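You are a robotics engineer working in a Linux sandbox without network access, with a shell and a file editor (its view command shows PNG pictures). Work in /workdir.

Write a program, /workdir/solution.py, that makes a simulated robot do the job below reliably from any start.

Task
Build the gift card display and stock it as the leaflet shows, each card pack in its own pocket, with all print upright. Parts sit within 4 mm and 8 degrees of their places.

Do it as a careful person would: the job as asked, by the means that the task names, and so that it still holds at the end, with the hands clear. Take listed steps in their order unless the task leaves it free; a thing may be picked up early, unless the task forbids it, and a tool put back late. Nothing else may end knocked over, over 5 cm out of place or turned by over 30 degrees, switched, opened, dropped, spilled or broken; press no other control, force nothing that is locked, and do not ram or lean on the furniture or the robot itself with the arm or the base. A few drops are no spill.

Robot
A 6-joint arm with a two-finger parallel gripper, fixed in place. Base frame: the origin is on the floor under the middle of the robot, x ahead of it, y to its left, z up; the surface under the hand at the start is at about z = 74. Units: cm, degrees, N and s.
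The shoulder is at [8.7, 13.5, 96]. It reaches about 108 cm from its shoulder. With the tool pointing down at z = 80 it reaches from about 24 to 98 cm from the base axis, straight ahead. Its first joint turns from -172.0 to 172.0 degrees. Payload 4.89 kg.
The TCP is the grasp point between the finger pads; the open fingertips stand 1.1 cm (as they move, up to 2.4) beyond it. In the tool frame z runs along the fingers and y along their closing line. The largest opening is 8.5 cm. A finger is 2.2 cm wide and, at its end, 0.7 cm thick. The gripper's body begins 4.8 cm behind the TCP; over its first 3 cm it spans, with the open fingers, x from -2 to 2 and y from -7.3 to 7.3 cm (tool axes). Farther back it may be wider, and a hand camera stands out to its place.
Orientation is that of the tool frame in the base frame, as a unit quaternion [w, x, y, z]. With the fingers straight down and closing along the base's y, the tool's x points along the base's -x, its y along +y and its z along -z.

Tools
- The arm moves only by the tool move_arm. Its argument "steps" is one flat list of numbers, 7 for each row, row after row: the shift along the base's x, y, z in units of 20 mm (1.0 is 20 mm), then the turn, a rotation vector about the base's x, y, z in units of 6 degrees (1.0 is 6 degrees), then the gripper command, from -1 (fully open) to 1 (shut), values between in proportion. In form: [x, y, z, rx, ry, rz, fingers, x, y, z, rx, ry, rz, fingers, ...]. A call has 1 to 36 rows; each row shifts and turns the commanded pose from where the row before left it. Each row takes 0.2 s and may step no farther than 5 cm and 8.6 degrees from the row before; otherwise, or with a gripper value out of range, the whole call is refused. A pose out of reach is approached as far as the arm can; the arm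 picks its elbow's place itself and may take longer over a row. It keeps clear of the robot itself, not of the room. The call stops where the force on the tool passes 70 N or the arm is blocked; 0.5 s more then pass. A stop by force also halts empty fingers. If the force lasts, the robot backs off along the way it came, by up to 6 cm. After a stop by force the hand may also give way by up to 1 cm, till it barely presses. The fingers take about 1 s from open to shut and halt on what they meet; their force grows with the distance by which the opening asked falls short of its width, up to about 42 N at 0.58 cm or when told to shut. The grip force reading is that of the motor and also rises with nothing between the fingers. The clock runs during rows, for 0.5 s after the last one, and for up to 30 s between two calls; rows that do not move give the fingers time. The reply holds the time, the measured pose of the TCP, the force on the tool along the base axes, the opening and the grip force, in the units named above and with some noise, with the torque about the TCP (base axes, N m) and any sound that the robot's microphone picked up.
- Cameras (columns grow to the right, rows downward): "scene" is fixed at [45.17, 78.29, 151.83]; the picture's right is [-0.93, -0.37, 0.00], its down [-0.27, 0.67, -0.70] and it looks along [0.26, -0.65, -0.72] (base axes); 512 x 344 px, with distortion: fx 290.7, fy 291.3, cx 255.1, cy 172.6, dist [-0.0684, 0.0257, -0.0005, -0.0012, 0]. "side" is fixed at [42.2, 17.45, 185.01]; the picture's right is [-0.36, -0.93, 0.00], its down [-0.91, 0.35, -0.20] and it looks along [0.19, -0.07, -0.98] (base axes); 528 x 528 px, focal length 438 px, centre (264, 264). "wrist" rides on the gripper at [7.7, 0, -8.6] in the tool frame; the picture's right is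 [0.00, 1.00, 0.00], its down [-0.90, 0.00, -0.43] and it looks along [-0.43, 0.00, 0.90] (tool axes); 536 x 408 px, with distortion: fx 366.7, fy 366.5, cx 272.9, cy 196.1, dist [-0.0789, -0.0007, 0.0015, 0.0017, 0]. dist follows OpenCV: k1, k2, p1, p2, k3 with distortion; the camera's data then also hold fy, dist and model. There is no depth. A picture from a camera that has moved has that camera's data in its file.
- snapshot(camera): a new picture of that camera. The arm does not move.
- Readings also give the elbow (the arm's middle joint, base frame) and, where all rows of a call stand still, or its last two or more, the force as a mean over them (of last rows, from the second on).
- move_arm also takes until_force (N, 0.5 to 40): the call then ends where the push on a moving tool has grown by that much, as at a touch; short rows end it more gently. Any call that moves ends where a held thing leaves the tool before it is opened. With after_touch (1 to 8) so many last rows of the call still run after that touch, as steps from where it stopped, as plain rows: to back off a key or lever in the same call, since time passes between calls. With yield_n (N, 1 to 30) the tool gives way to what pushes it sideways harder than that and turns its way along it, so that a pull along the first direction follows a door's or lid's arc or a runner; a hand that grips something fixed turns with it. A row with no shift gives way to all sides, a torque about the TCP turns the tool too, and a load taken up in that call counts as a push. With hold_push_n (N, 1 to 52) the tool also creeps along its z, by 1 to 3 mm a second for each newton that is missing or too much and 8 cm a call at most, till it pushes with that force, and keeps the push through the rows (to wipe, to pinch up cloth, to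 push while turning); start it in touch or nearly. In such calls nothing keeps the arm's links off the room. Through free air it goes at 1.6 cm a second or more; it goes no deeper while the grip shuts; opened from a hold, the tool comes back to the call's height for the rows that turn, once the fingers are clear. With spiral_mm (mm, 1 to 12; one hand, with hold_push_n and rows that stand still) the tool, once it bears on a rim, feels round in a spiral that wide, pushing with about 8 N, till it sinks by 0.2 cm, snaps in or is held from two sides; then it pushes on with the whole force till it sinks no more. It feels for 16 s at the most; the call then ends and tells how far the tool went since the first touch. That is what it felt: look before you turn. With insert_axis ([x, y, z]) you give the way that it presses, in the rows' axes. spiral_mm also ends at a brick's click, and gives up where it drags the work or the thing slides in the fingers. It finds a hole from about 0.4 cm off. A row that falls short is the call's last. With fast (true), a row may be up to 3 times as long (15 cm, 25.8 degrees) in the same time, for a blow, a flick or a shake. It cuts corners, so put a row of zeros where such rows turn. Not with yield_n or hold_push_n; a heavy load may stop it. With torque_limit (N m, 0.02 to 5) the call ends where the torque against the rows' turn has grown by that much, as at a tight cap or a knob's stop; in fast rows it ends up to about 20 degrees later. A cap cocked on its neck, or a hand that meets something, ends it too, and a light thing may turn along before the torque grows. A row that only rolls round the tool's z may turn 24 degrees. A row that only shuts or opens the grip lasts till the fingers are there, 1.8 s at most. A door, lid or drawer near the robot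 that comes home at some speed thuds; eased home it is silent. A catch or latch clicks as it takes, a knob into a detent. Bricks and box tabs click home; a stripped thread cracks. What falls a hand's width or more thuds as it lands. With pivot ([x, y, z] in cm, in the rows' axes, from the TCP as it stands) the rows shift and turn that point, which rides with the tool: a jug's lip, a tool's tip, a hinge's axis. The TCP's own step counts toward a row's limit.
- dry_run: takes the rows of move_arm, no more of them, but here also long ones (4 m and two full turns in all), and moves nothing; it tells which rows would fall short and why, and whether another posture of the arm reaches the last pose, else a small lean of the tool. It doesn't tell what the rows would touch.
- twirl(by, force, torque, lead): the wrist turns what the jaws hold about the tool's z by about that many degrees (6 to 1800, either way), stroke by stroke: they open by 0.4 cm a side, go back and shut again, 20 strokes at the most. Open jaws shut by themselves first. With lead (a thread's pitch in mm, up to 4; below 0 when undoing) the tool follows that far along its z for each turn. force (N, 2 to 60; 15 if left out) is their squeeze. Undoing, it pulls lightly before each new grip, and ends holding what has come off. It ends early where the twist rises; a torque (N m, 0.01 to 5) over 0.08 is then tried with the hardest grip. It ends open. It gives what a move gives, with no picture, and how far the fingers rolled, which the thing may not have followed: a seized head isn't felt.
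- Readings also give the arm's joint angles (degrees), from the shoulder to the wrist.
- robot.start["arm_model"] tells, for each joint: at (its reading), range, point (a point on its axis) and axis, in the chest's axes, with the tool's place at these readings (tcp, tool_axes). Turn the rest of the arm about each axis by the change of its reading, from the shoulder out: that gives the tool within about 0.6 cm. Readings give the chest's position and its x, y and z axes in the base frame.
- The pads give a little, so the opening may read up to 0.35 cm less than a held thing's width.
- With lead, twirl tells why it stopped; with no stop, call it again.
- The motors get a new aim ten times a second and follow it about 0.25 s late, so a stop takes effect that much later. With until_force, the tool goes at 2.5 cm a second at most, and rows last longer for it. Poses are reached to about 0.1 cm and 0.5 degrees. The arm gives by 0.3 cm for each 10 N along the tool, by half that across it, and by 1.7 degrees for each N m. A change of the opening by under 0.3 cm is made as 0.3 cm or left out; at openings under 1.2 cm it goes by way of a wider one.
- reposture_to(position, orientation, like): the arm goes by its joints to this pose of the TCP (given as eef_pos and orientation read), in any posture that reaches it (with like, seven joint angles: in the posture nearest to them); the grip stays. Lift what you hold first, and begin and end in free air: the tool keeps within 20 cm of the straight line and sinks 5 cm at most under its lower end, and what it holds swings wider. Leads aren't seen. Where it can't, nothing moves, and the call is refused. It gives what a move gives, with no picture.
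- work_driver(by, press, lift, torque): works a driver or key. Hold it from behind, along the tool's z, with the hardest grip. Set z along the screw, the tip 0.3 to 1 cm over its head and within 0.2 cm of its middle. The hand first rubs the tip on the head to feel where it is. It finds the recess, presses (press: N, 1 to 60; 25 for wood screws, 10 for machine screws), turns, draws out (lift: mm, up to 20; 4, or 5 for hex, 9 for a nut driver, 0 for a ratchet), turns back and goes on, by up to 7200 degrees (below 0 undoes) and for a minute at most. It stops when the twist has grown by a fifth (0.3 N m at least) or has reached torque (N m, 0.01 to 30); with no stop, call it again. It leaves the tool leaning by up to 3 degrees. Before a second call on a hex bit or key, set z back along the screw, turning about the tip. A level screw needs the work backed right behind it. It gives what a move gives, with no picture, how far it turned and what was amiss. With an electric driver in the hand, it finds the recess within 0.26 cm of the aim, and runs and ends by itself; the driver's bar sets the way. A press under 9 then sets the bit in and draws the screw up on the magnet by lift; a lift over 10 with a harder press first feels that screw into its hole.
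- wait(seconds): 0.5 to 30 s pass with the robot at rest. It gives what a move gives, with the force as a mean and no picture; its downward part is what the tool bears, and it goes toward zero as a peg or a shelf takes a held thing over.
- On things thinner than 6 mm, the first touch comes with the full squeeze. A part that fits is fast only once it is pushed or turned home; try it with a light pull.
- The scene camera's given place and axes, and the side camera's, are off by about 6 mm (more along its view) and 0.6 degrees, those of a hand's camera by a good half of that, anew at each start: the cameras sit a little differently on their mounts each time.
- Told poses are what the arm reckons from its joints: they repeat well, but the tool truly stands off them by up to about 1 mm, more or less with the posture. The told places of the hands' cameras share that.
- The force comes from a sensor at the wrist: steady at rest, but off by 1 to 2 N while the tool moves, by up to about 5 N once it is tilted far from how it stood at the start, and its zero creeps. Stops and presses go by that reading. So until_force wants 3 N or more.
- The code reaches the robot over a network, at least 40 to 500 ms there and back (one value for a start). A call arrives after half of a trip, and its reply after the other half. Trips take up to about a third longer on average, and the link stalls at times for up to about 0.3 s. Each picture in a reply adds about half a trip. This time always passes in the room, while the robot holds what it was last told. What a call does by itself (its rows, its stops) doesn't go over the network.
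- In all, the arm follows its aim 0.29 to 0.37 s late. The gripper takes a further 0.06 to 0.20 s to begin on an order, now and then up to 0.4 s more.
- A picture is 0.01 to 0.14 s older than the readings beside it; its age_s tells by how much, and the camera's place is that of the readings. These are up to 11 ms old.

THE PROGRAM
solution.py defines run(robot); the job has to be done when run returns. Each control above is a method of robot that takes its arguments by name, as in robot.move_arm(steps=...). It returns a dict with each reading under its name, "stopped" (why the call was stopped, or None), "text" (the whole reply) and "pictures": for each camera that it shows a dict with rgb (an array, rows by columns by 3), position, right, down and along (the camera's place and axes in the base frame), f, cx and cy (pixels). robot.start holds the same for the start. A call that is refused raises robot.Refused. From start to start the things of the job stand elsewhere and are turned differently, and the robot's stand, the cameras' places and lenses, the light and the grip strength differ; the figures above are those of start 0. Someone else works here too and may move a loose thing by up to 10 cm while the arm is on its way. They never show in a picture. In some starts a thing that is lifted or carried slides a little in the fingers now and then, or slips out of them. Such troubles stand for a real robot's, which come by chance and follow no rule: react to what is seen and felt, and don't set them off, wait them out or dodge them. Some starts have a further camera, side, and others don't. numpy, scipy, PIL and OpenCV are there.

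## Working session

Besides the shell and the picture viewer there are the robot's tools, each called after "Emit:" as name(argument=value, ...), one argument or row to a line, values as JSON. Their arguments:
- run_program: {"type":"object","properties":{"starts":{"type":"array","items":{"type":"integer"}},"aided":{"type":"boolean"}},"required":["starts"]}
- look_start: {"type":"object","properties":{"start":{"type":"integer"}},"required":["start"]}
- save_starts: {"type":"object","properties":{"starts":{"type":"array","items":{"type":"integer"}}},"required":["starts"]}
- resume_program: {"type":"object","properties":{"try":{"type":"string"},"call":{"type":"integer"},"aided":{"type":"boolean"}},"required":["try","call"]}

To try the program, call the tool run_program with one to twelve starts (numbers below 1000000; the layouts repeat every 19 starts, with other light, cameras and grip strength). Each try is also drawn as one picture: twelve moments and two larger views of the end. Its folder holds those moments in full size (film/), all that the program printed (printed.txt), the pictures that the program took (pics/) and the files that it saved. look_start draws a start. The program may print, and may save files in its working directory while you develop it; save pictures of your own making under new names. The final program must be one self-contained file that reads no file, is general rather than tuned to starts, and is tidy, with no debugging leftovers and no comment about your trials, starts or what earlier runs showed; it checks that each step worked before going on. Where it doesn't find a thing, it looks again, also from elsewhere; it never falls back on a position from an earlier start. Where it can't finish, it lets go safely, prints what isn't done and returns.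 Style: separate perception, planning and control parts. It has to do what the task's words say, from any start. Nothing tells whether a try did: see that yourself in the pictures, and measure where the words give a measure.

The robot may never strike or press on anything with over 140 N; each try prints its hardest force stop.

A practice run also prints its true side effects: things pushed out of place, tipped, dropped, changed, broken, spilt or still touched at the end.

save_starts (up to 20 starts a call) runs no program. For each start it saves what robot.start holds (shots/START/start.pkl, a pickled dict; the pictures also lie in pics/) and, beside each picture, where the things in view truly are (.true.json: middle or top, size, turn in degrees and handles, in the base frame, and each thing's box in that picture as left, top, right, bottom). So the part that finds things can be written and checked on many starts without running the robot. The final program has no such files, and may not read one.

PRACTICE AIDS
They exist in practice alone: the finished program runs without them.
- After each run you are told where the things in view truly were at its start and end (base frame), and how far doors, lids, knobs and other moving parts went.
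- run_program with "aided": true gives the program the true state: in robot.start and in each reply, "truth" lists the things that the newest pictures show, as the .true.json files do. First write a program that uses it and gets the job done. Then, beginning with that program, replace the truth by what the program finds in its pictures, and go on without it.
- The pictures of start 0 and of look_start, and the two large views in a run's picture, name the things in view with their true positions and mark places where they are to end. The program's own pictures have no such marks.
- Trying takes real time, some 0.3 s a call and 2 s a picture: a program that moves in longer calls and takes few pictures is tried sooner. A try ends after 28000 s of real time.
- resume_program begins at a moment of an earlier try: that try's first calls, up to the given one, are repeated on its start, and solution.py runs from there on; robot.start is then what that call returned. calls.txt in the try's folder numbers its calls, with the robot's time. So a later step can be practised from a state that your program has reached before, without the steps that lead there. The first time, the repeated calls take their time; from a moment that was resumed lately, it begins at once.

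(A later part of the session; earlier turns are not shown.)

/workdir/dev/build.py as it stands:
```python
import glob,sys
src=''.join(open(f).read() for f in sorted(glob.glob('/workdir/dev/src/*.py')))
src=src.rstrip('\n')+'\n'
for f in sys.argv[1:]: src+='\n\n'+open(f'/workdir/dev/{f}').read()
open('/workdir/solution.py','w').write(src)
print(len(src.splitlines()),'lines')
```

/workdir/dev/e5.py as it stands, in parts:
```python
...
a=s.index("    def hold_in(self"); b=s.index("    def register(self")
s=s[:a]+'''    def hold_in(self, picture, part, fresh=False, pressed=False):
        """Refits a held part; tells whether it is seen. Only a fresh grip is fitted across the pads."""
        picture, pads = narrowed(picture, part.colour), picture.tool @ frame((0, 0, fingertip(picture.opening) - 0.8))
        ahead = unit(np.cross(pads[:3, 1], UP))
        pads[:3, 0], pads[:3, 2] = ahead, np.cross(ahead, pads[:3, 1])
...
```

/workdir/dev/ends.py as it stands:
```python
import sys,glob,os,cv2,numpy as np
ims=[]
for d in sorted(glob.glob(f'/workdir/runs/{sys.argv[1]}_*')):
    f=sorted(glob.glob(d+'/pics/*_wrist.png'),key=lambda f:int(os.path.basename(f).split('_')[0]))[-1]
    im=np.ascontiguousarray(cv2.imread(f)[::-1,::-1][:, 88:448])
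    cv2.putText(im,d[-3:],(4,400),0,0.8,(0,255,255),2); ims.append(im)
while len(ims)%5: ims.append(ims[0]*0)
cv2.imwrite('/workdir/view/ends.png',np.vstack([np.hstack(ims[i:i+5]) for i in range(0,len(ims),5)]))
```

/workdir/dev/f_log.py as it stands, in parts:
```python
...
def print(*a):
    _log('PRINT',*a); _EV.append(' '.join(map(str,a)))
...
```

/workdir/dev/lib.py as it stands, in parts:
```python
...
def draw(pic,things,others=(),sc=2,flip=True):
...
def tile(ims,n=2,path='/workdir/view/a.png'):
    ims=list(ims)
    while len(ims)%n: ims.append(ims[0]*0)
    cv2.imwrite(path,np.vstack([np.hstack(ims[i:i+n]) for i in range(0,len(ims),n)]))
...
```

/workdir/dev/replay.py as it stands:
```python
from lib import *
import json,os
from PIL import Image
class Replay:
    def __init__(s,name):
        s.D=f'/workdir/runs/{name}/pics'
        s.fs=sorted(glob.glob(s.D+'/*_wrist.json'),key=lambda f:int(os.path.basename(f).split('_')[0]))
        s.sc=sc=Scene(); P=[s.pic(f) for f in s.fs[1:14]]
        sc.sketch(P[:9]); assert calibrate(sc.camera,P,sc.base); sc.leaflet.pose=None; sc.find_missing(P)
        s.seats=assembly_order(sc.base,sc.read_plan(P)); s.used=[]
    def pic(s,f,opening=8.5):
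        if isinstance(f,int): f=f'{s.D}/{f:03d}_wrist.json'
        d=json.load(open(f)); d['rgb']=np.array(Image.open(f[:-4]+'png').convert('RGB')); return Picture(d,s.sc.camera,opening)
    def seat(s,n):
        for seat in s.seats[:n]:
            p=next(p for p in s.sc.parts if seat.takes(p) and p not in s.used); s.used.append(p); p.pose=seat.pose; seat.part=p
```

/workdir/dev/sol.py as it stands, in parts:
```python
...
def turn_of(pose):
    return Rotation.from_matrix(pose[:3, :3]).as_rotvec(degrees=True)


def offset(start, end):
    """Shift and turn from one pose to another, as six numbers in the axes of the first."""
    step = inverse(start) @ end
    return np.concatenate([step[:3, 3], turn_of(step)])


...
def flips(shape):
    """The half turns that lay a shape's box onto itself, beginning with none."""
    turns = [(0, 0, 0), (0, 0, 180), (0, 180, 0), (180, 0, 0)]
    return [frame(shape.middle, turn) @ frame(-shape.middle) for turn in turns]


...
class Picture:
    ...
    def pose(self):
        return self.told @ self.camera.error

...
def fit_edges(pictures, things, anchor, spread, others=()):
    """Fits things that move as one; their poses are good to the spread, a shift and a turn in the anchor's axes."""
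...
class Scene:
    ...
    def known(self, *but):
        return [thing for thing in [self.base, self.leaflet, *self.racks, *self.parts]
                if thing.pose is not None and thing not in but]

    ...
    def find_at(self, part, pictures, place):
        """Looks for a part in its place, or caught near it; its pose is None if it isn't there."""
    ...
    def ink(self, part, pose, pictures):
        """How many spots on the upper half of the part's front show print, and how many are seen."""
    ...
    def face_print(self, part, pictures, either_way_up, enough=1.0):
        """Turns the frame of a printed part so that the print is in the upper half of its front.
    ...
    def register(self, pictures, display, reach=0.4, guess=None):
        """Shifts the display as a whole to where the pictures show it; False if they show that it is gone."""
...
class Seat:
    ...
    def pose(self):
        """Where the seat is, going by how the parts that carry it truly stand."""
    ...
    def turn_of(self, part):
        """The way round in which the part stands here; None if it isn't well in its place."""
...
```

Emit:
resume_program(
  try="036_start184",
  call=389,
)

```text
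start 184: the program ran to its end; ended at 996 s after 78 calls; force stops 0; side effects: none; picture: runs/038_start184/film.png
truly, at the start (base frame, cm): stepped side middle [86.4, -21.1, 81.9], turned -94.0 degrees; stepped side middle [91.3, -21.5, 81.9], turned -94.0 degrees; card shelf middle [54.4, 31.4, 75.6], turned -156.0 degrees; card shelf middle [69.5, 45.5, 75.6], turned -85.0 degrees; card shelf middle [77.2, 36.1, 75.6], turned -84.0 degrees; green card pack middle [77.4, -18.0, 76.7], turned -106.0 degrees; red card pack middle [49.5, 0.5, 76.7], turned -95.0 degrees; purple card pack middle [59.7, 1.5, 76.7], turned 98.0 degrees; pink card pack middle [77.8, -10.4, 76.7], turned 179.0 degrees; orange card pack middle [93.2, -36.6, 76.7], turned -141.0 degrees; blue card pack middle [70.1, -25.7, 76.7], turned -15.0 degrees; orange strip middle [88.2, 35.9, 76.8], turned -101.0 degrees; header sign middle [92.4, 35.1, 79.8], turned -101.0 degrees
truly, at the end (base frame, cm): stepped side middle [78.3, 17.1, 82.1], turned 0.0 degrees; stepped side middle [78.3, -3.2, 82.1], turned 0.0 degrees; card shelf middle [72.8, 7.1, 78.8], turned -90.0 degrees; card shelf middle [77.6, 7.0, 82.0], turned 90.0 degrees; card shelf middle [82.4, 7.0, 85.2], turned 90.0 degrees; green card pack middle [72.8, 11.9, 81.1], turned 90.0 degrees; red card pack middle [72.8, 2.3, 81.1], turned 90.0 degrees; purple card pack middle [77.5, 11.8, 84.3], turned 90.0 degrees; pink card pack middle [77.6, 2.3, 84.3], turned 90.0 degrees; orange card pack middle [82.4, 11.7, 87.5], turned -90.0 degrees; blue card pack middle [82.3, 2.2, 87.5], turned -90.0 degrees; orange strip middle [69.2, 6.9, 77.0], turned -90.0 degrees; header sign middle [85.0, 7.0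, 91.5], turned -90.0 degrees; display base middle [77.5, 7.0, 75.3], turned -90.0 degrees
found [ 5.44487047e+00  1.04862326e-02 -1.44073170e+00 -7.43693735e-01
 -3.15824129e+01  3.67896082e-01]
left []
The display is built and stocked.
```

Emit:
resume_program(
  try="036_start184",
  call=299,
)

```text
start 184: the program ran to its end; ended at 858 s after 79 calls; force stops 0; side effects: none; picture: runs/039_start184/film.png
truly, at the start (base frame, cm): stepped side middle [86.4, -21.1, 81.9], turned -94.0 degrees; stepped side middle [91.3, -21.5, 81.9], turned -94.0 degrees; card shelf middle [54.4, 31.4, 75.6], turned -156.0 degrees; card shelf middle [69.5, 45.5, 75.6], turned -85.0 degrees; card shelf middle [77.2, 36.1, 75.6], turned -84.0 degrees; green card pack middle [77.4, -18.0, 76.7], turned -106.0 degrees; red card pack middle [49.5, 0.5, 76.7], turned -95.0 degrees; purple card pack middle [59.7, 1.5, 76.7], turned 98.0 degrees; pink card pack middle [77.8, -10.4, 76.7], turned 179.0 degrees; orange card pack middle [93.2, -36.6, 76.7], turned -141.0 degrees; blue card pack middle [70.1, -25.7, 76.7], turned -15.0 degrees; orange strip middle [88.2, 35.9, 76.8], turned -101.0 degrees; header sign middle [92.4, 35.1, 79.8], turned -101.0 degrees
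truly, at the end (base frame, cm): stepped side middle [78.3, 17.1, 82.1], turned 0.0 degrees; stepped side middle [78.3, -3.1, 82.1], turned 0.0 degrees; card shelf middle [72.8, 7.0, 78.8], turned -90.0 degrees; card shelf middle [77.6, 7.1, 82.0], turned 90.0 degrees; card shelf middle [82.4, 7.0, 85.2], turned 90.0 degrees; green card pack middle [72.8, 11.9, 81.1], turned 90.0 degrees; red card pack middle [72.8, 2.3, 81.1], turned 90.0 degrees; purple card pack middle [77.5, 11.9, 84.3], turned 90.0 degrees; pink card pack middle [77.6, 2.3, 84.3], turned 90.0 degrees; orange card pack middle [82.3, 11.8, 87.5], turned -90.0 degrees; blue card pack middle [82.3, 2.3, 87.5], turned -90.0 degrees; orange strip middle [69.1, 7.0, 77.0], turned -90.0 degrees; header sign middle [85.0, 7.0, 91.5], turned -90.0 degrees; display base middle [77.5, 7.0, 75.3], turned -90.0 degrees
Looking again, as (forced).
left []
The display is built and stocked.
```

```bash
cd /workdir/dev && python build.py && python unused.py; awk 'length>120{print FILENAME": "FNR": "length}' ../solution.py; python -m pyflakes ../solution.py 2>&1 | head; grep -n -i -E "open\(|pickle|truth|/workdir|\bstart [0-9]|trial run|TODO|debug" ../solution.py | head; md5sum ../solution.py; rm -rf src_v12; cp -r src src_v12; cp ../solution.py cand_v12.py; diff <(cat final_v11.py) ../solution.py | head -170
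```

```text
2163 lines
120
538     trials = random.uniform(-1, 1, (3000, 6)) * random.uniform(0.3, 1, (3000, 1)) * spread
539     trials[0] = 0
542         columns = np.clip(np.rint(trials.astype(np.float32) @ moves.T).astype(int) + width // 2, 0, width - 1)
543         scores = soft[np.arange(len(used)), columns] @ weights - 0.015 * ((trials / spread) ** 2).sum(1)
544         best = trials[np.argsort(-scores)[:kept]]
546         trials = np.vstack([best, around + scatter * spread * random.normal(size=around.shape)])
565         trials = [replace(thing, pose=moved @ inverse(anchor) @ thing.pose) for thing in things]
566         return [EdgeSight(picture, trial, [*others, *(other for other in trials if other is not trial)], reach, moved)
567                 for picture in pictures for trial in trials]
909             trial = replace(thing, pose=pose)
910             fit = fit_edges(pictures, [trial], trial.level, spread(trial), others)
911             trial.pose = fit.motion @ pose
912             if fit.merit > best[0] and fit.expected > 11 and self.plausible(trial, pictures, others):
913                 best = fit.merit, trial.pose
919         best = self.best_fit(thing, pictures, poses, lambda trial: freedom(trial, 1.4))
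934             self.face_print(part, pictures, either_way_up=abs(part.pose[2, 2]) < 0.7)
948             rack.pose = self.best_fit(rack, pictures, poses, lambda trial: freedom(trial, 0.4))[1]
990     def face_print(self, part, pictures, either_way_up, enough=1.0):
1031                 trial = replace(part, pose=pads @ frame(shift, (0, pivot, 0)) @ hold)
1032                 fit = fit_edges([picture], [trial], pads, (along, across, down, lean, turn, lean), self.known(part))
1035                     best = merit, fit.motion @ trial.pose
1043         trials = [replace(thing, pose=motion @ thing.pose) for thing in display]
1045         fit = fit_edges(pictures, trials, trials[0].level, spread, self.known(*display))
1048             for thing, trial in zip(display, trials):
1049                 thing.pose = fit.motion @ trial.pose
1870         self.scene.face_print(part, pictures, either_way_up=True, enough=0.16)
2127             print(f'Looking again, as {trouble}.')
2157         print('The display is built and stocked.')
2163         print(f'Stopped, as {trouble}. Not done: {undone}.')
python3.13: No module named pyflakes
6e8bdaa9f3ced53d2ce46151c1aa1883  ../solution.py
329a330,333
>     def holds(self, part):
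>         """Whether the foot of a part stands in it."""
>         return self.shape.spans(carried(inverse(self.pose), [part.pose[:3, 3]])).all()
> 
788,792c792,793
< def mishaps(shape, place):
<     """The poses of a part that has missed its place: caught higher up or, for a shelf, off to one end and tipped."""
<     for rise in np.arange(0.5, 2.6, 0.5):
<         for pitch in np.degrees(np.arange(-2, 3) * min(rise, 1.0) / shape.size[0]):
<             yield shifted(place, rise * UP) @ frame(turn=(0, pitch, 0))
---
> def tipped_shelves(place):
>     """The poses of a shelf that is off to one end: up on its lip, or with the other end down between the sides."""
794,795c795,796
<     for way, shift in itertools.product((-1, 1), np.arange(0.6, 7, 0.5)) if shape is SHELF else ():
<         overhang = shape.size[0] / 2 - shift
---
>     for way, shift in itertools.product((-1, 1), np.arange(0.6, 7, 0.5)):
>         overhang = SHELF.size[0] / 2 - shift
801a803,820
> def tipped_headers(place):
>     """The poses of a header that is off to one end: its lower edge lies in one fork and its end in the other."""
>     fork = SIDE_X - 0.4
>     slopes = [(3.5, 1.4), (3.5, 0.7), *((pitch, 0.0) for pitch in np.arange(3.5, 34, 2.5))]
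>     for way, (pitch, overlap) in itertools.product((-1, 1), slopes):
>         along = 2 * fork * np.cos(np.radians(pitch)) + overlap - HEADER.size[0] / 2
>         yield place @ frame((way * fork, 0, HEADER_TAB), (0, -way * pitch, 0)) @ frame((-way * along, 0, 0))
> 
> 
> def mishaps(shape, place):
>     """The poses of a part that has missed its place: caught higher up, or tipped."""
>     for rise in np.arange(0.5, 2.6, 0.5):
>         for pitch in np.degrees(np.arange(-2, 3) * min(rise, 1.0) / shape.size[0]):
>             yield shifted(place, rise * UP) @ frame(turn=(0, pitch, 0))
>     if shape in (SHELF, HEADER):
>         yield from tipped_shelves(place) if shape is SHELF else tipped_headers(place)
> 
> 
805c824
<     It may slide down or, if it is held off its balance, pivot with the heavy end down. Pressed against something,
---
>     It may slide down and, if it is held off its balance, pivot with the heavy end down. Pressed against something,
808a828
>     heavy_end = np.sign(lever) * (abs(lever) >= 1.2)
812,813c832,835
<     if abs(lever) < 1.2:
<         yield from ((-slide * UP, 0, (0.08, 0.3, 0.2), 0.07 + 0.06 * slide) for slide in np.arange(0.3, 2.2, 0.3))
---
>     if heavy_end:
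>         doubt = 0.13 if fresh else 0.2
>         yield from ((-0.1 * UP, heavy_end * pivot, (0.05, 0.15, 2), 0.12 + 0.003 * pivot) for pivot in (1.5, 4, 7))
>         yield from ((-0.55 * UP, heavy_end * pivot, (0.05, 0.25, 2), doubt + 0.003 * pivot) for pivot in (1.5, 4))
815c837,839
<         yield from ((-0.1 * UP, np.sign(lever) * pivot, (0.05, 0.15, 2), 0.12 + 0.003 * pivot) for pivot in (1.5, 4, 7))
---
>         yield from ((-slide * UP, 0, (0.08, 0.3, 0.2), 0.07 + 0.06 * slide) for slide in np.arange(0.3, 2.2, 0.3))
>     if heavy_end and fresh:
>         yield from ((-slide * UP, 0, (0.2, 0.3, 0.2), 0.1 + 0.06 * slide) for slide in np.arange(0.6, 2.2, 0.3))
817c841,842
<         yield still, pivot, (0.1, 0.2, 2), (0.12 if pressed else 0.22) + 0.003 * abs(pivot)
---
>         uphill = 0 if pressed else max(0, -heavy_end * pivot)
>         yield still, pivot, (0.1, 0.2, 2), (0.12 if pressed else 0.22) + 0.003 * abs(pivot) + 0.01 * uphill
913,915c938,940
<         parts = [part for part in self.known() if part.racked and RACKS[part.shape][0] is rack.shape]
<         feet = np.reshape([part.pose[:3, 3] for part in parts], (-1, 3))
<         if rack.pose is not None and rack.shape.spans(carried(inverse(rack.pose), feet)).all():
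---
>         parts = [part for part in self.known()
>                  if part.racked and RACKS[part.shape][0] is rack.shape and not self.base.holds(part)]
>         if rack.pose is not None and all(map(rack.holds, parts)):
1715a1741,1744
>     @property
>     def loaded(self):
>         return self.part is not None and self.arm.opening > 0.2
> 
1735c1764
<         if self.arm.opening < 0.2:
---
>         if not self.loaded:
1747a1777,1782
>     def set_down(self):
>         """Lowers the held part till it rests, and lets it go."""
>         spheres = placed(self.arm.tool, hand_spheres(round(self.arm.opening, 1)))
>         self.arm.feel((TABLE_HEIGHT - lowest(spheres)) * UP, 5, 0.5)
>         self.let_go(min(self.arm.opening + 1.0, FULL_OPENING), 3.0)
> 
1902c1937,1938
<         self.attempts, self.vouched, self.home = Counter(), set(), None
---
>         self.attempts, self.vouched = Counter(), set()
>         self.home, self.lifted = None, None
1937a1974
>         self.lifted = shifted(arm.tool, pick.lift * UP)
2035c2072
<         """Puts a held part back where it stood; failing that, lowers it till it rests and lets it go."""
---
>         """Puts a held part back where it stood; failing that, lowers it where it was gripped till it rests."""
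2039,2041c2076,2081
<             with suppress(Trouble):
<                 if arm.opening > 0.2:
<                     self.put(self.home, np.eye(4))
---
>         with suppress(Trouble):
>             if hand.loaded:
>                 self.put(self.home, np.eye(4))
>         with suppress(Trouble):
>             if hand.loaded:
>                 any(hand.travel(shifted(self.lifted, rise * UP)) for rise in (2, 5, 8))
2045,2048c2085,2087
<             if arm.opening > 0.2:
<                 arm.feel((TABLE_HEIGHT - lowest(placed(arm.tool, hand.body))) * UP, 5, 0.5)
<                 hand.let_go(min(arm.opening + 1.0, FULL_OPENING), 3.0)
<             hand.part = None
---
>         if hand.loaded:
>             hand.set_down()
>         hand.part = None
```

Emit:
run_program(
  starts=[190,191,192,193,194,195,196,197,198,199],
)

```text
start 190: the program ran to its end; ended at 887 s after 381 calls; force stops 0; side effects: none; picture: runs/040_start190/film.png
truly, at the start (base frame, cm): stepped side middle [82.2, -21.1, 81.9], turned -90.0 degrees; stepped side middle [87.2, -21.1, 81.9], turned -90.0 degrees; card shelf middle [49.7, 15.5, 75.6], turned 137.0 degrees; card shelf middle [59.9, 42.7, 75.6], turned -89.0 degrees; card shelf middle [72.6, 38.7, 75.6], turned 127.0 degrees; green card pack middle [90.4, -7.6, 76.7], turned -47.0 degrees; red card pack middle [67.6, -25.5, 76.7], turned -79.0 degrees; purple card pack middle [71.5, -38.2, 76.7], turned 85.0 degrees; pink card pack middle [61.3, -27.4, 76.7], turned 122.0 degrees; orange card pack middle [79.1, -33.1, 76.7], turned -162.0 degrees; blue card pack middle [54.0, -14.4, 76.7], turned -13.0 degrees; orange strip middle [86.0, 38.3, 76.8], turned -90.0 degrees; header sign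 middle [90.3, 38.4, 79.8], turned -90.0 degrees; display base middle [72.5, 7.0, 75.3], turned -90.0 degrees; side rack middle [84.7, -21.1, 75.0], turned -90.0 degrees
truly, at the end (base frame, cm): stepped side middle [73.3, 17.1, 82.1], turned 0.0 degrees; stepped side middle [73.3, -3.1, 82.1], turned 0.0 degrees; card shelf middle [67.8, 7.1, 78.8], turned -90.0 degrees; card shelf middle [72.6, 7.0, 82.0], turned 90.0 degrees; card shelf middle [77.4, 7.0, 85.2], turned -90.0 degrees; green card pack middle [67.8, 11.8, 81.1], turned 90.0 degrees; red card pack middle [67.7, 2.3, 81.1], turned -90.0 degrees; purple card pack middle [72.5, 11.9, 84.3], turned -90.0 degrees; pink card pack middle [72.6, 2.2, 84.3], turned -90.0 degrees; orange card pack middle [77.4, 11.8, 87.5], turned -90.0 degrees; blue card pack middle [77.4, 2.2, 87.5], turned 90.0 degrees; orange strip middle [64.1, 7.0, 77.0], turned -90.0 degrees; header sign middle [80.0, 7.0, 91.5], turned -90.0 degrees; display base middle [72.5, 7.0, 75.3], turned -90.0 degrees
Looking again, as the shelf has moved.
The display is built and stocked.

start 191: the program ran to its end; ended at 744 s after 371 calls; force stops 0; side effects: none; picture: runs/040_start191/film.png
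truly, at the start (base frame, cm): stepped side middle [76.7, -25.8, 81.9], turned -99.0 degrees; stepped side middle [81.6, -26.6, 81.9], turned -99.0 degrees; card shelf middle [56.1, 10.0, 75.6], turned -100.0 degrees; card shelf middle [68.6, 29.0, 75.6], turned -87.0 degrees; card shelf middle [76.6, 24.4, 75.6], turned -100.0 degrees; green card pack middle [68.8, -42.8, 76.7], turned 151.0 degrees; red card pack middle [88.8, -2.4, 76.7], turned 76.0 degrees; purple card pack middle [55.4, -14.4, 76.7], turned -97.0 degrees; pink card pack middle [58.8, -37.0, 76.7], turned -112.0 degrees; orange card pack middle [69.0, -21.6, 76.7], turned -98.0 degrees; blue card pack middle [79.5, -45.9, 76.7], turned -122.0 degrees; orange strip middle [85.0, 23.3, 76.8], turned -98.0 degrees; header sign middle [89.2, 22.8, 79.8], turned -98.0 degrees; display base middle [72.5, -3.0, 75.3], turned -90.0 degrees
truly, at the end (base frame, cm): stepped side middle [73.3, 7.1, 82.1], turned 0.0 degrees; stepped side middle [73.3, -13.1, 82.1], turned 0.0 degrees; card shelf middle [67.8, -3.1, 78.8], turned 90.0 degrees; card shelf middle [72.6, -3.0, 82.0], turned 90.0 degrees; card shelf middle [77.4, -3.0, 85.2], turned -90.0 degrees; green card pack middle [67.9, 1.6, 81.1], turned -90.0 degrees; red card pack middle [67.8, -8.0, 81.1], turned 90.0 degrees; purple card pack middle [72.6, 1.7, 84.3], turned -90.0 degrees; pink card pack middle [72.6, -7.9, 84.3], turned -90.0 degrees; orange card pack middle [77.4, 1.8, 87.5], turned -90.0 degrees; blue card pack middle [77.4, -7.9, 87.5], turned -90.0 degrees; orange strip middle [64.1, -3.0, 77.0], turned -90.0 degrees; header sign middle [80.1, -3.1, 91.5], turned -90.0 degrees; display base middle [72.5, -3.0, 75.3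], turned -90.0 degrees; side rack middle [79.2, -26.2, 75.0], turned -99.0 degrees
Looking again, as no grasp is found for the orange pack.
Stopped, as all attempts are used up. Not done: orange pack.

start 192: the program ran to its end; ended at 861 s after 412 calls; force stops 0; side effects: none; picture: runs/040_start192/film.png
truly, at the start (base frame, cm): stepped side middle [91.0, -24.0, 81.9], turned -105.0 degrees; stepped side middle [95.8, -25.3, 81.9], turned -105.0 degrees; card shelf middle [55.1, 30.8, 75.6], turned -150.0 degrees; card shelf middle [60.1, 8.1, 75.6], turned -103.0 degrees; card shelf middle [73.1, 33.5, 75.6], turned -73.0 degrees; green card pack middle [78.0, -11.5, 76.7], turned -151.0 degrees; red card pack middle [93.4, 16.3, 76.7], turned -113.0 degrees; purple card pack middle [59.0, -8.9, 76.7], turned 122.0 degrees; pink card pack middle [77.3, -20.3, 76.7], turned 105.0 degrees; orange card pack middle [90.2, -9.4, 76.7], turned -98.0 degrees; blue card pack middle [49.2, -27.4, 76.7], turned 98.0 degrees; orange strip middle [90.4, 39.7, 76.8], turned -86.0 degrees; header sign middle [94.7, 40.0, 79.8], turned -86.0 degrees; display base middle [77.5, 7.0, 75.3], turned -90.0 degrees
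truly, at the end (base frame, cm): stepped side middle [78.3, 17.1, 82.1], turned 0.0 degrees; stepped side middle [78.3, -3.1, 82.1], turned 0.0 degrees; card shelf middle [77.6, 7.0, 82.0], turned -90.0 degrees; card shelf middle [72.8, 7.1, 78.8], turned -90.0 degrees; card shelf middle [82.4, 7.0, 85.2], turned 90.0 degrees; green card pack middle [72.8, 11.9, 81.1], turned 90.0 degrees; red card pack middle [72.9, 2.3, 81.1], turned 90.0 degrees; purple card pack middle [77.6, 11.9, 84.3], turned 91.0 degrees; pink card pack middle [77.6, 2.3, 84.3], turned 90.0 degrees; orange card pack middle [82.4, 11.8, 87.5], turned -90.0 degrees; blue card pack middle [82.4, 2.2, 87.5], turned 90.0 degrees; orange strip middle [69.1, 6.9, 77.0], turned -90.0 degrees; header sign middle [85.1, 6.9, 91.5], turned -90.0 degrees; display base middle [77.5, 7.0, 75.3], turned -90.0 degrees
Looking again, as the header is not in its seat.
The display is built and stocked.

start 193: the program ran to its end; ended at 669 s after 351 calls; force stops 0; side effects: none; picture: runs/040_start193/film.png
truly, at the start (base frame, cm): stepped side middle [70.6, -42.4, 81.9], turned -73.0 degrees; stepped side middle [75.4, -40.9, 81.9], turned -73.0 degrees; card shelf middle [40.2, 16.3, 75.6], turned -98.0 degrees; card shelf middle [55.0, 16.0, 75.6], turned -125.0 degrees; card shelf middle [66.0, 20.5, 75.6], turned -89.0 degrees; green card pack middle [62.3, -30.9, 76.7], turned 123.0 degrees; red card pack middle [91.2, -35.7, 76.7], turned 79.0 degrees; purple card pack middle [76.6, -21.3, 76.7], turned 78.0 degrees; pink card pack middle [32.9, -36.6, 76.7], turned 136.0 degrees; orange card pack middle [53.1, -34.6, 76.7], turned 3.0 degrees; blue card pack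 middle [60.9, -53.2, 76.7], turned -28.0 degrees; orange strip middle [73.2, 18.6, 76.8], turned -73.0 degrees; header sign middle [77.3, 19.9, 79.8], turned -73.0 degrees; sign rack middle [75.4, 19.3, 75.0], turned -73.0 degrees
truly, at the end (base frame, cm): stepped side middle [63.3, 2.1, 82.1], turned 0.0 degrees; stepped side middle [63.3, -18.1, 82.1], turned 0.0 degrees; card shelf middle [57.8, -8.0, 78.8], turned 90.0 degrees; card shelf middle [62.6, -8.0, 82.0], turned 90.0 degrees; card shelf middle [67.4, -8.1, 85.2], turned -90.0 degrees; green card pack middle [57.8, -3.1, 81.1], turned 90.0 degrees; red card pack middle [57.7, -12.9, 81.1], turned 90.0 degrees; purple card pack middle [62.7, -3.2, 84.3], turned -89.0 degrees; pink card pack middle [62.6, -12.9, 84.3], turned 90.0 degrees; orange card pack middle [67.4, -3.3, 87.5], turned -90.0 degrees; blue card pack middle [67.4, -12.8, 87.5], turned -90.0 degrees; orange strip middle [54.1, -8.1, 77.0], turned -90.0 degrees; header sign middle [70.1, -8.1, 91.5], turned -90.0 degrees; display base middle [62.5, -8.0, 75.3], turned -90.0 degrees
The display is built and stocked.

start 194: the program ran to its end; ended at 804 s after 392 calls; force stops 0; side effects: none; picture: runs/040_start194/film.png
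truly, at the start (base frame, cm): stepped side middle [90.9, -39.3, 81.9], turned -84.0 degrees; stepped side middle [95.9, -38.7, 81.9], turned -84.0 degrees; card shelf middle [56.9, 24.2, 75.6], turned 67.0 degrees; card shelf middle [73.0, 25.3, 75.6], turned 92.0 degrees; card shelf middle [82.8, 17.5, 75.6], turned -93.0 degrees; green card pack middle [56.1, -29.0, 76.7], turned 98.0 degrees; red card pack middle [73.9, -37.4, 76.7], turned 4.0 degrees; purple card pack middle [94.1, -10.6, 76.7], turned -16.0 degrees; pink card pack middle [76.7, -51.8, 76.7], turned -107.0 degrees; orange card pack middle [71.6, -27.9, 76.7], turned -128.0 degrees; blue card pack middle [61.0, -42.1, 76.7], turned -4.0 degrees; orange strip middle [90.2, 19.9, 76.8], turned -96.0 degrees; header sign middle [94.5, 19.5, 79.8], turned -96.0 degrees; display base middle [77.5, -8.0, 75.3], turned -90.0 degrees
truly, at the end (base frame, cm): stepped side middle [78.3, 2.1, 82.1], turned 0.0 degrees; stepped side middle [78.3, -18.1, 82.1], turned 0.0 degrees; card shelf middle [72.8, -8.0, 78.8], turned -90.0 degrees; card shelf middle [77.6, -7.9, 82.0], turned -90.0 degrees; card shelf middle [82.4, -8.1, 85.2], turned 90.0 degrees; green card pack middle [72.8, -3.1, 81.1], turned 90.0 degrees; red card pack middle [72.9, -12.9, 81.1], turned 90.0 degrees; purple card pack middle [77.6, -3.1, 84.3], turned -90.0 degrees; pink card pack middle [77.5, -12.7, 84.3], turned 90.0 degrees; orange card pack middle [82.4, -3.2, 87.5], turned 90.0 degrees; blue card pack middle [82.4, -13.0, 87.5], turned 90.0 degrees; orange strip middle [69.1, -8.0, 77.0], turned -90.0 degrees; header sign middle [85.1, -8.0, 91.5], turned -90.0 degrees; display base middle [77.5, -8.0, 75.3],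 turned -90.0 degrees
The display is built and stocked.

start 195: the program ran to its end; ended at 734 s after 355 calls; force stops 0; side effects: none; picture: runs/040_start195/film.png
truly, at the start (base frame, cm): stepped side middle [62.7, -21.9, 81.9], turned -104.0 degrees; stepped side middle [67.6, -23.1, 81.9], turned -104.0 degrees; card shelf middle [48.9, 38.4, 75.6], turned -113.0 degrees; card shelf middle [59.0, 32.9, 75.6], turned -92.0 degrees; card shelf middle [65.6, 35.3, 75.6], turned -97.0 degrees; green card pack middle [48.1, -32.6, 76.7], turned 155.0 degrees; red card pack middle [48.0, 10.6, 76.7], turned -50.0 degrees; purple card pack middle [58.8, -42.2, 76.7], turned 61.0 degrees; pink card pack middle [75.7, -35.9, 76.7], turned -61.0 degrees; orange card pack middle [67.6, -43.2, 76.7], turned -136.0 degrees; blue card pack middle [45.0, -6.9, 76.7], turned 107.0 degrees; orange strip middle [72.1, 33.7, 76.8], turned -92.0 degrees; header sign middle [76.4, 33.6, 79.8], turned -92.0 degrees; sign rack middle [74.3, 33.7, 75.0], turned -92.0 degrees
truly, at the end (base frame, cm): stepped side middle [63.3, 12.1, 82.1], turned 0.0 degrees; stepped side middle [63.3, -8.1, 82.1], turned 0.0 degrees; card shelf middle [57.8, 1.9, 78.8], turned 90.0 degrees; card shelf middle [62.6, 1.9, 82.0], turned 90.0 degrees; card shelf middle [67.3, 2.1, 85.2], turned -90.0 degrees; green card pack middle [57.7, 6.6, 81.1], turned -90.0 degrees; red card pack middle [57.7, -3.0, 81.1], turned 90.0 degrees; purple card pack middle [62.6, 6.7, 84.3], turned -90.0 degrees; pink card pack middle [62.6, -3.0, 84.3], turned -90.0 degrees; orange card pack middle [67.4, 6.9, 87.5], turned 90.0 degrees; blue card pack middle [67.3, -2.8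, 87.5], turned 90.0 degrees; orange strip middle [54.1, 2.0, 77.0], turned -90.0 degrees; header sign middle [70.0, 2.0, 91.5], turned -90.0 degrees; display base middle [62.5, 2.0, 75.3], turned -90.0 degrees; side rack middle [65.1, -22.5, 75.0], turned -104.0 degrees; leaflet middle [84.2, -7.0, 87.3], turned -92.0 degrees
The display is built and stocked.

start 196: the program ran to its end; ended at 849 s after 385 calls; force stops 0; side effects: none; picture: runs/040_start196/film.png
truly, at the start (base frame, cm): stepped side middle [75.0, -34.3, 81.9], turned -98.0 degrees; stepped side middle [79.9, -34.9, 81.9], turned -98.0 degrees; card shelf middle [57.7, 26.0, 75.6], turned 93.0 degrees; card shelf middle [66.1, 17.7, 75.6], turned -89.0 degrees; card shelf middle [71.7, 20.6, 75.6], turned -90.0 degrees; green card pack middle [89.8, -48.3, 76.7], turned -141.0 degrees; red card pack middle [72.3, -53.9, 76.7], turned -169.0 degrees; purple card pack middle [46.9, -0.7, 76.7], turned -137.0 degrees; pink card pack middle [38.8, -18.5, 76.7], turned 17.0 degrees; orange card pack middle [63.1, -37.7, 76.7], turned -15.0 degrees; blue card pack middle [52.5, -38.1, 76.7], turned -166.0 degrees; orange strip middle [79.1, 19.3, 76.8], turned -78.0 degrees; header sign middle [83.3, 20.2, 79.8], turned -78.0 degrees; display base middle [67.5, -8.0, 75.3], turned -90.0 degrees; sign rack middle [81.3, 19.8, 75.0], turned -78.0 degrees
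truly, at the end (base frame, cm): stepped side middle [68.3, 2.1, 82.1], turned 0.0 degrees; stepped side middle [68.3, -18.1, 82.1], turned 0.0 degrees; card shelf middle [62.8, -7.9, 78.8], turned 90.0 degrees; card shelf middle [67.6, -8.1, 82.0], turned -90.0 degrees; card shelf middle [72.4, -8.0, 85.2], turned -90.0 degrees; green card pack middle [62.8, -3.0, 81.1], turned 90.0 degrees; red card pack middle [62.8, -12.6, 81.1], turned 90.0 degrees; purple card pack middle [67.6, -3.3, 84.3], turned -90.0 degrees; pink card pack middle [67.5, -13.0, 84.3], turned 90.0 degrees; orange card pack middle [72.5, -3.2, 87.5], turned -90.0 degrees; blue card pack middle [72.4, -12.7, 87.5], turned 90.0 degrees; orange strip middle [59.1, -8.0, 77.0], turned -90.0 degrees; header sign middle [75.1, -8.0, 91.5], turned -90.0 degrees; display base middle [67.5, -8.0, 75.3], turned -90.0 degrees; side rack middle [77.4, -34.6, 75.0], turned -98.0 degrees; leaflet middle [93.9, -15.0, 87.3], turned -90.0 degrees
Looking again, as the shelf has moved.
The display is built and stocked.

start 197: the program ran to its end; ended at 1004 s after 463 calls; force stops 0; side effects: none; picture: runs/040_start197/film.png
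truly, at the start (base frame, cm): stepped side middle [69.5, -30.6, 81.9], turned -110.0 degrees; stepped side middle [74.2, -32.3, 81.9], turned -110.0 degrees; card shelf middle [43.5, 9.5, 75.6], turned -60.0 degrees; card shelf middle [55.7, 23.7, 75.6], turned -88.0 degrees; card shelf middle [67.9, 27.1, 75.6], turned -95.0 degrees; green card pack middle [85.8, -35.1, 76.7], turned -112.0 degrees; red card pack middle [78.0, -12.4, 76.7], turned 87.0 degrees; purple card pack middle [53.2, -39.1, 76.7], turned -146.0 degrees; pink card pack middle [68.7, -46.1, 76.7], turned 22.0 degrees; orange card pack middle [76.0, 0.5, 76.7], turned 84.0 degrees; blue card pack middle [57.0, -28.4, 76.7], turned 33.0 degrees; orange strip middle [74.6, 18.4, 76.8], turned -91.0 degrees; header sign middle [78.9, 18.4, 79.8], turned -91.0 degrees; sign rack middle [76.9, 18.4, 75.0], turned -91.0 degrees; display base middle [62.5, -3.0, 75.3], turned -90.0 degrees
truly, at the end (base frame, cm): stepped side middle [63.3, 7.1, 82.1], turned 0.0 degrees; stepped side middle [63.3, -13.1, 82.1], turned 0.0 degrees; card shelf middle [57.8, -3.1, 78.8], turned -90.0 degrees; card shelf middle [62.6, -3.1, 82.0], turned -90.0 degrees; card shelf middle [67.4, -3.0, 85.2], turned -90.0 degrees; green card pack middle [57.8, 1.6, 81.1], turned -90.0 degrees; red card pack middle [57.8, -8.0, 81.1], turned 90.0 degrees; purple card pack middle [62.6, 1.6, 84.3], turned -90.0 degrees; pink card pack middle [62.6, -8.0, 84.3], turned 90.0 degrees; orange card pack middle [67.5, 1.8, 87.5], turned -90.0 degrees; blue card pack middle [67.4, -8.0, 87.5], turned 90.0 degrees; orange strip middle [54.1, -3.0, 77.0], turned -90.0 degrees; header sign middle [70.1, -3.0, 91.5], turned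 -90.0 degrees; display base middle [62.5, -3.0, 75.3], turned -90.0 degrees; sign rack middle [77.0, 18.4, 75.0], turned -91.0 degrees; side rack middle [71.9, -31.4, 75.0], turned -110.0 degrees
Looking again, as the arm stopped on its way: stopped in row 6: the held thing left the tool; the commanded pose is now the measured one.
Looking again, as the arm stopped on its way: stopped in row 17: the held thing left the tool; the commanded pose is now the measured one.
Looking again, as the arm stopped on its way: stopped in row 5: the held thing left the tool; the commanded pose is now the measured one.
The display is built and stocked.

start 198: the program ran to its end; ended at 657 s after 351 calls; force stops 0; side effects: none; picture: runs/040_start198/film.png
truly, at the start (base frame, cm): stepped side middle [67.0, -38.8, 81.9], turned -97.0 degrees; stepped side middle [72.0, -39.4, 81.9], turned -97.0 degrees; card shelf middle [38.0, 9.1, 75.6], turned 73.0 degrees; card shelf middle [53.2, 23.5, 75.6], turned -89.0 degrees; card shelf middle [58.6, 24.2, 75.6], turned 87.0 degrees; green card pack middle [60.6, -45.9, 76.7], turned -70.0 degrees; red card pack middle [87.7, -33.9, 76.7], turned -7.0 degrees; purple card pack middle [56.6, -27.3, 76.7], turned 4.0 degrees; pink card pack middle [58.4, -34.0, 76.7], turned 23.0 degrees; orange card pack middle [44.0, -43.4, 76.7], turned -29.0 degrees; blue card pack middle [35.2, -19.9, 76.7], turned 63.0 degrees; orange strip middle [71.2, 24.4, 76.8], turned -94.0 degrees; header sign middle [75.5, 24.0, 79.8], turned -94.0 degrees; side rack middle [69.5, -39.1, 75.0], turned -97.0 degrees; display base middle [57.5, -8.0, 75.3], turned -90.0 degrees; leaflet middle [90.1, -9.2, 87.3], turned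 -87.0 degrees
truly, at the end (base frame, cm): stepped side middle [58.3, 2.1, 82.1], turned 0.0 degrees; stepped side middle [58.3, -18.1, 82.1], turned 0.0 degrees; card shelf middle [52.8, -8.1, 78.8], turned -90.0 degrees; card shelf middle [57.6, -8.1, 82.0], turned -90.0 degrees; card shelf middle [62.4, -8.1, 85.2], turned -90.0 degrees; green card pack middle [52.7, -3.3, 81.1], turned 90.0 degrees; red card pack middle [52.7, -13.0, 81.1], turned 90.0 degrees; purple card pack middle [57.6, -3.3, 84.3], turned -90.0 degrees; pink card pack middle [57.6, -12.9, 84.3], turned -90.0 degrees; orange card pack middle [62.4, -3.3, 87.5], turned 90.0 degrees; blue card pack middle [62.4, -12.9, 87.5], turned -90.0 degrees; orange strip middle [49.1, -8.0, 77.0], turned -90.0 degrees; header sign middle [65.1, -8.2, 91.5], turned -90.0 degrees; display base middle [57.5, -8.0, 75.3], turned -90.0 degrees
The display is built and stocked.

start 199: the program ran to its end; ended at 718 s after 338 calls; force stops 0; side effects: none; picture: runs/040_start199/film.png
truly, at the start (base frame, cm): stepped side middle [86.3, -27.2, 81.9], turned -126.0 degrees; stepped side middle [90.4, -30.1, 81.9], turned -126.0 degrees; card shelf middle [61.3, 34.7, 75.6], turned -119.0 degrees; card shelf middle [74.0, 31.3, 75.6], turned -94.0 degrees; card shelf middle [53.1, 12.5, 75.6], turned 171.0 degrees; green card pack middle [86.9, -47.1, 76.7], turned -142.0 degrees; red card pack middle [56.9, -32.4, 76.7], turned -173.0 degrees; purple card pack middle [92.1, -13.0, 76.7], turned -113.0 degrees; pink card pack middle [59.9, -23.8, 76.7], turned 146.0 degrees; orange card pack middle [95.4, 0.2, 76.7], turned -77.0 degrees; blue card pack middle [69.3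, -34.6, 76.7], turned 172.0 degrees; orange strip middle [82.5, 24.5, 76.8], turned -97.0 degrees; header sign middle [86.8, 23.9, 79.8], turned -97.0 degrees; display base middle [77.5, -3.0, 75.3], turned -90.0 degrees
truly, at the end (base frame, cm): stepped side middle [78.3, 7.1, 82.1], turned 0.0 degrees; stepped side middle [78.3, -13.1, 82.1], turned 0.0 degrees; card shelf middle [77.6, -3.0, 82.0], turned -90.0 degrees; card shelf middle [82.4, -3.1, 85.2], turned -90.0 degrees; card shelf middle [72.8, -3.0, 78.8], turned -90.0 degrees; green card pack middle [72.8, 1.7, 81.1], turned -90.0 degrees; red card pack middle [72.9, -8.0, 81.1], turned -90.0 degrees; purple card pack middle [77.7, 1.7, 84.3], turned -90.0 degrees; pink card pack middle [77.7, -7.9, 84.3], turned -90.0 degrees; orange card pack middle [82.4, 1.7, 87.5], turned 90.0 degrees; blue card pack middle [82.4, -8.0, 87.5], turned -90.0 degrees; orange strip middle [69.1, -3.0, 77.0], turned -90.0 degrees; header sign middle [85.1, -3.0, 91.5], turned -90.0 degrees; display base middle [77.5, -3.0, 75.3], turned -90.0 degrees; sign rack middle [84.8, 24.2, 75.0], turned -97.0 degrees; side rack middle [88.3, -28.7, 75.0], turned -126.0 degrees
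The display is built and stocked.
```

```bash
cd /workdir/dev && OMP_NUM_THREADS=1 python ends.py 040; ls /workdir/runs/040_start191/pics | grep wrist.png | tr -d '\n' | sed 's/_wrist.png/ /g' | awk '{for(i=NF-24;i<=NF;i++) printf $i" "}'
```

```text
347 350 356 358 361 366 368 370 373 379 381 384 386 388 390 392 394 398 401 403 405 407 409 411 413 
```

View /workdir/view/ends.png

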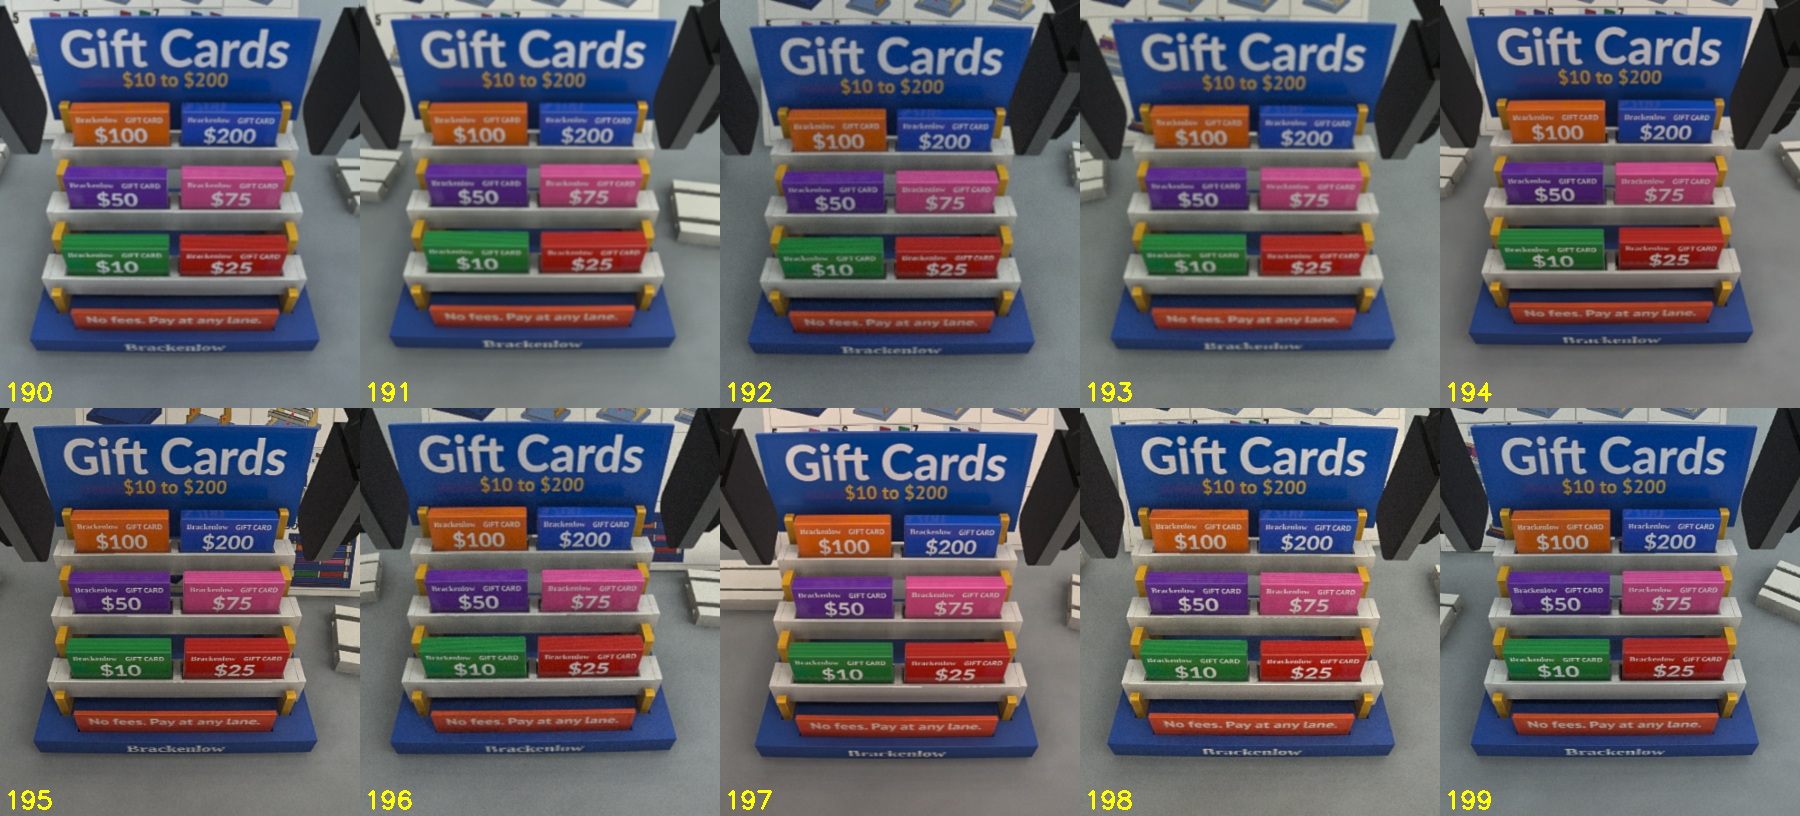

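```bash
cd /workdir/dev && cp cand_v12.py final_v12.py && export OMP_NUM_THREADS=1 && cat > t61.py <<'EOF'
from replay import *
R=Replay('040_start191'); sc=R.sc; R.seat(13); disp=[sc.base]+R.used
for ns in ((379,381,384),(381,384,386),(409,411,413)):
    P=[R.pic(n) for n in ns]; print(ns,sc.register(P,disp))
    for seat in R.seats[5:]:
        p=seat.part; p.pose=seat.pose; sc.find_at(p,P,seat.pose)
        if p.pose is None: print(seat.name,'none'); p.pose=seat.pose; continue
        f=fit_edges(P,[p],p.level,(.01,)*6,sc.known(p)); o=offset(seat.pose,p.pose)
        inks=[sc.ink(p,p.pose@fl,P) for fl in flips(p.shape)]
        sc.face_print(p,P,True,0.16)
        print(' ',seat.name,o.round(2),round(f.merit,2),[tuple(int(v) for v in i) for i in inks],seat.turn_of(p) is not None); p.pose=seat.pose
    if ns[0]==381: tile([draw(q,[R.seats[5].part],sc.known(),sc=1) for q in P],3)
EOF
python t61.py
```

```text
(379, 381, 384) True
  orange pack [-0.01  0.35  0.04  4.51  0.01  0.05] 1.3 [(573, 960), (0, 0), (156, 360), (0, 0)] True
  blue pack [-0.    0.27  0.02  4.21 -0.01  0.02] 1.26 [(537, 960), (0, 0), (196, 360), (0, 0)] True
  purple pack [ 0.03  0.26 -0.03  2.39  0.08 -0.12] 1.33 [(509, 960), (0, 0), (176, 440), (0, 0)] True
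  pink pack [ 0.01  0.24  0.03  2.78 -0.03  0.01] 1.29 [(378, 960), (0, 0), (167, 440), (0, 0)] True
  green pack [ 0.15  0.17 -0.08  0.75 -0.09 -0.45] 1.21 [(517, 960), (0, 0), (173, 440), (0, 0)] True
  red pack [ 0.11  0.2  -0.01  2.18 -0.01  0.3 ] 1.25 [(548, 960), (0, 0), (184, 440), (0, 0)] True
  header [ 0.09  0.04  1.08 -0.01 -0.02  0.2 ] 1.16 [(361, 624), (0, 0), (214, 630), (0, 0)] False
  strip [-0.06 -0.09  0.04 -0.58  0.16  0.12] 1.29 [(385, 960), (0, 0), (0, 240), (0, 0)] True
(381, 384, 386) True
  orange pack [-0.02  0.38  0.04  4.71  0.02  0.05] 1.27 [(596, 960), (0, 0), (144, 360), (0, 0)] True
  blue pack [-0.    0.27  0.03  4.3  -0.05  0.07] 1.22 [(569, 960), (0, 0), (205, 360), (0, 0)] True
  purple pack [ 0.02  0.27 -0.01  2.67  0.05 -0.13] 1.24 [(508, 960), (0, 0), (190, 447), (0, 0)] True
  pink pack [0.01 0.22 0.04 2.58 0.01 0.01] 1.3 [(377, 960), (0, 0), (132, 440), (0, 0)] True
  green pack [ 0.15  0.22 -0.01  1.68 -0.04 -0.43] 1.27 [(517, 960), (0, 0), (188, 516), (0, 0)] True
  red pack [ 0.11  0.2   0.04  2.42 -0.03  0.28] 1.27 [(564, 960), (0, 0), (180, 480), (0, 0)] True
  header [ 0.08 -0.02 -0.04 -0.53 -0.01  0.08] 1.02 [(464, 862), (0, 0), (77, 429), (0, 0)] True
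  strip [-0.06 -0.09  0.06 -0.43  0.03  0.07] 1.31 [(381, 960), (0, 0), (0, 240), (0, 0)] True
(409, 411, 413) True
  orange pack [-0.02  0.36  0.04  4.69  0.06  0.05] 1.21 [(596, 960), (0, 0), (151, 360), (0, 0)] True
  blue pack [ 0.    0.27  0.03  4.2  -0.1  -0.  ] 1.21 [(547, 960), (0, 0), (201, 360), (0, 0)] True
  purple pack [ 0.02  0.25 -0.01  2.56 -0.12 -0.21] 1.22 [(510, 960), (0, 0), (182, 440), (0, 0)] True
  pink pack [ 0.01  0.22  0.05  2.8  -0.07  0.01] 1.28 [(376, 960), (0, 0), (160, 469), (0, 0)] True
  green pack [ 0.17  0.21 -0.    1.71 -0.13 -0.45] 1.25 [(521, 960), (0, 0), (172, 507), (0, 0)] True
  red pack [ 0.11  0.2   0.07  2.65 -0.12  0.25] 1.25 [(570, 960), (0, 0), (173, 501), (0, 0)] True
  header [ 0.08 -0.02 -0.07 -0.48 -0.04  0.09] 1.05 [(470, 863), (0, 0), (72, 430), (0, 0)] True
  strip [-0.05 -0.1   0.05 -0.4   0.04  0.04] 1.36 [(393, 960), (0, 0), (0, 240), (0, 0)] True
```

View /workdir/view/a.png

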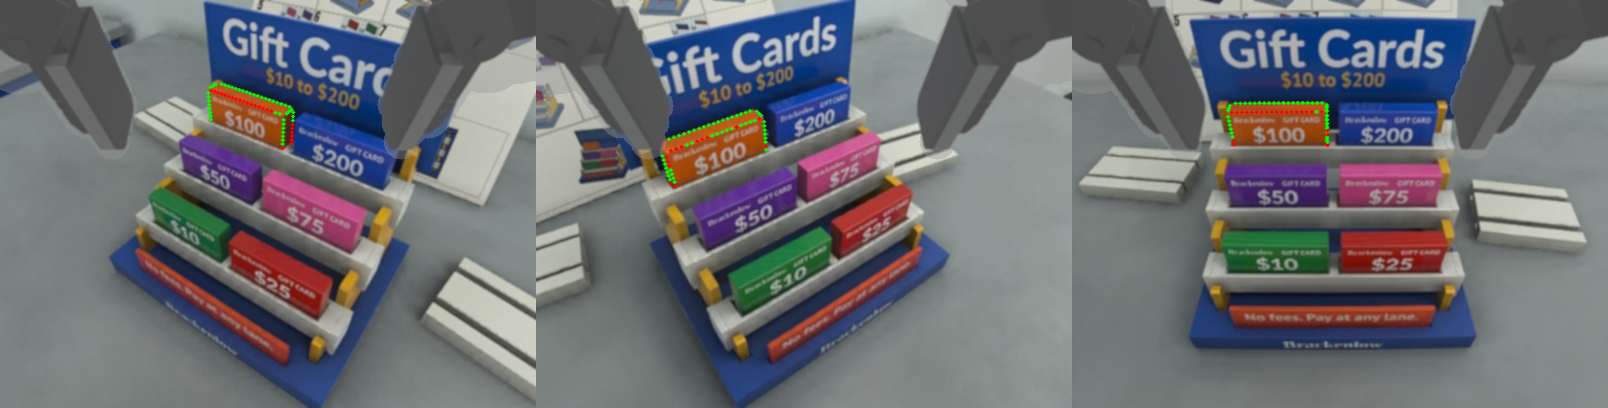

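```bash
cd /workdir/dev && export OMP_NUM_THREADS=1 && python - <<'EOF'
import cv2,numpy as np,glob,os
D='/workdir/runs/040_start192/pics'
fs=sorted(glob.glob(D+'/*_wrist.png'),key=lambda f:int(os.path.basename(f).split('_')[0]))
fs=fs[-48:-13]
ims=[]
for f in fs:
    im=cv2.resize(np.ascontiguousarray(cv2.imread(f)[::-1,::-1]),None,fx=.48,fy=.48,interpolation=cv2.INTER_AREA); cv2.putText(im,os.path.basename(f)[:3],(4,190),0,0.6,(0,255,255),2); ims.append(im)
cv2.imwrite('/workdir/view/a.png',np.vstack([np.hstack(ims[i:i+7]) for i in range(0,35,7)]))
EOF
```

```text
(no output)
```

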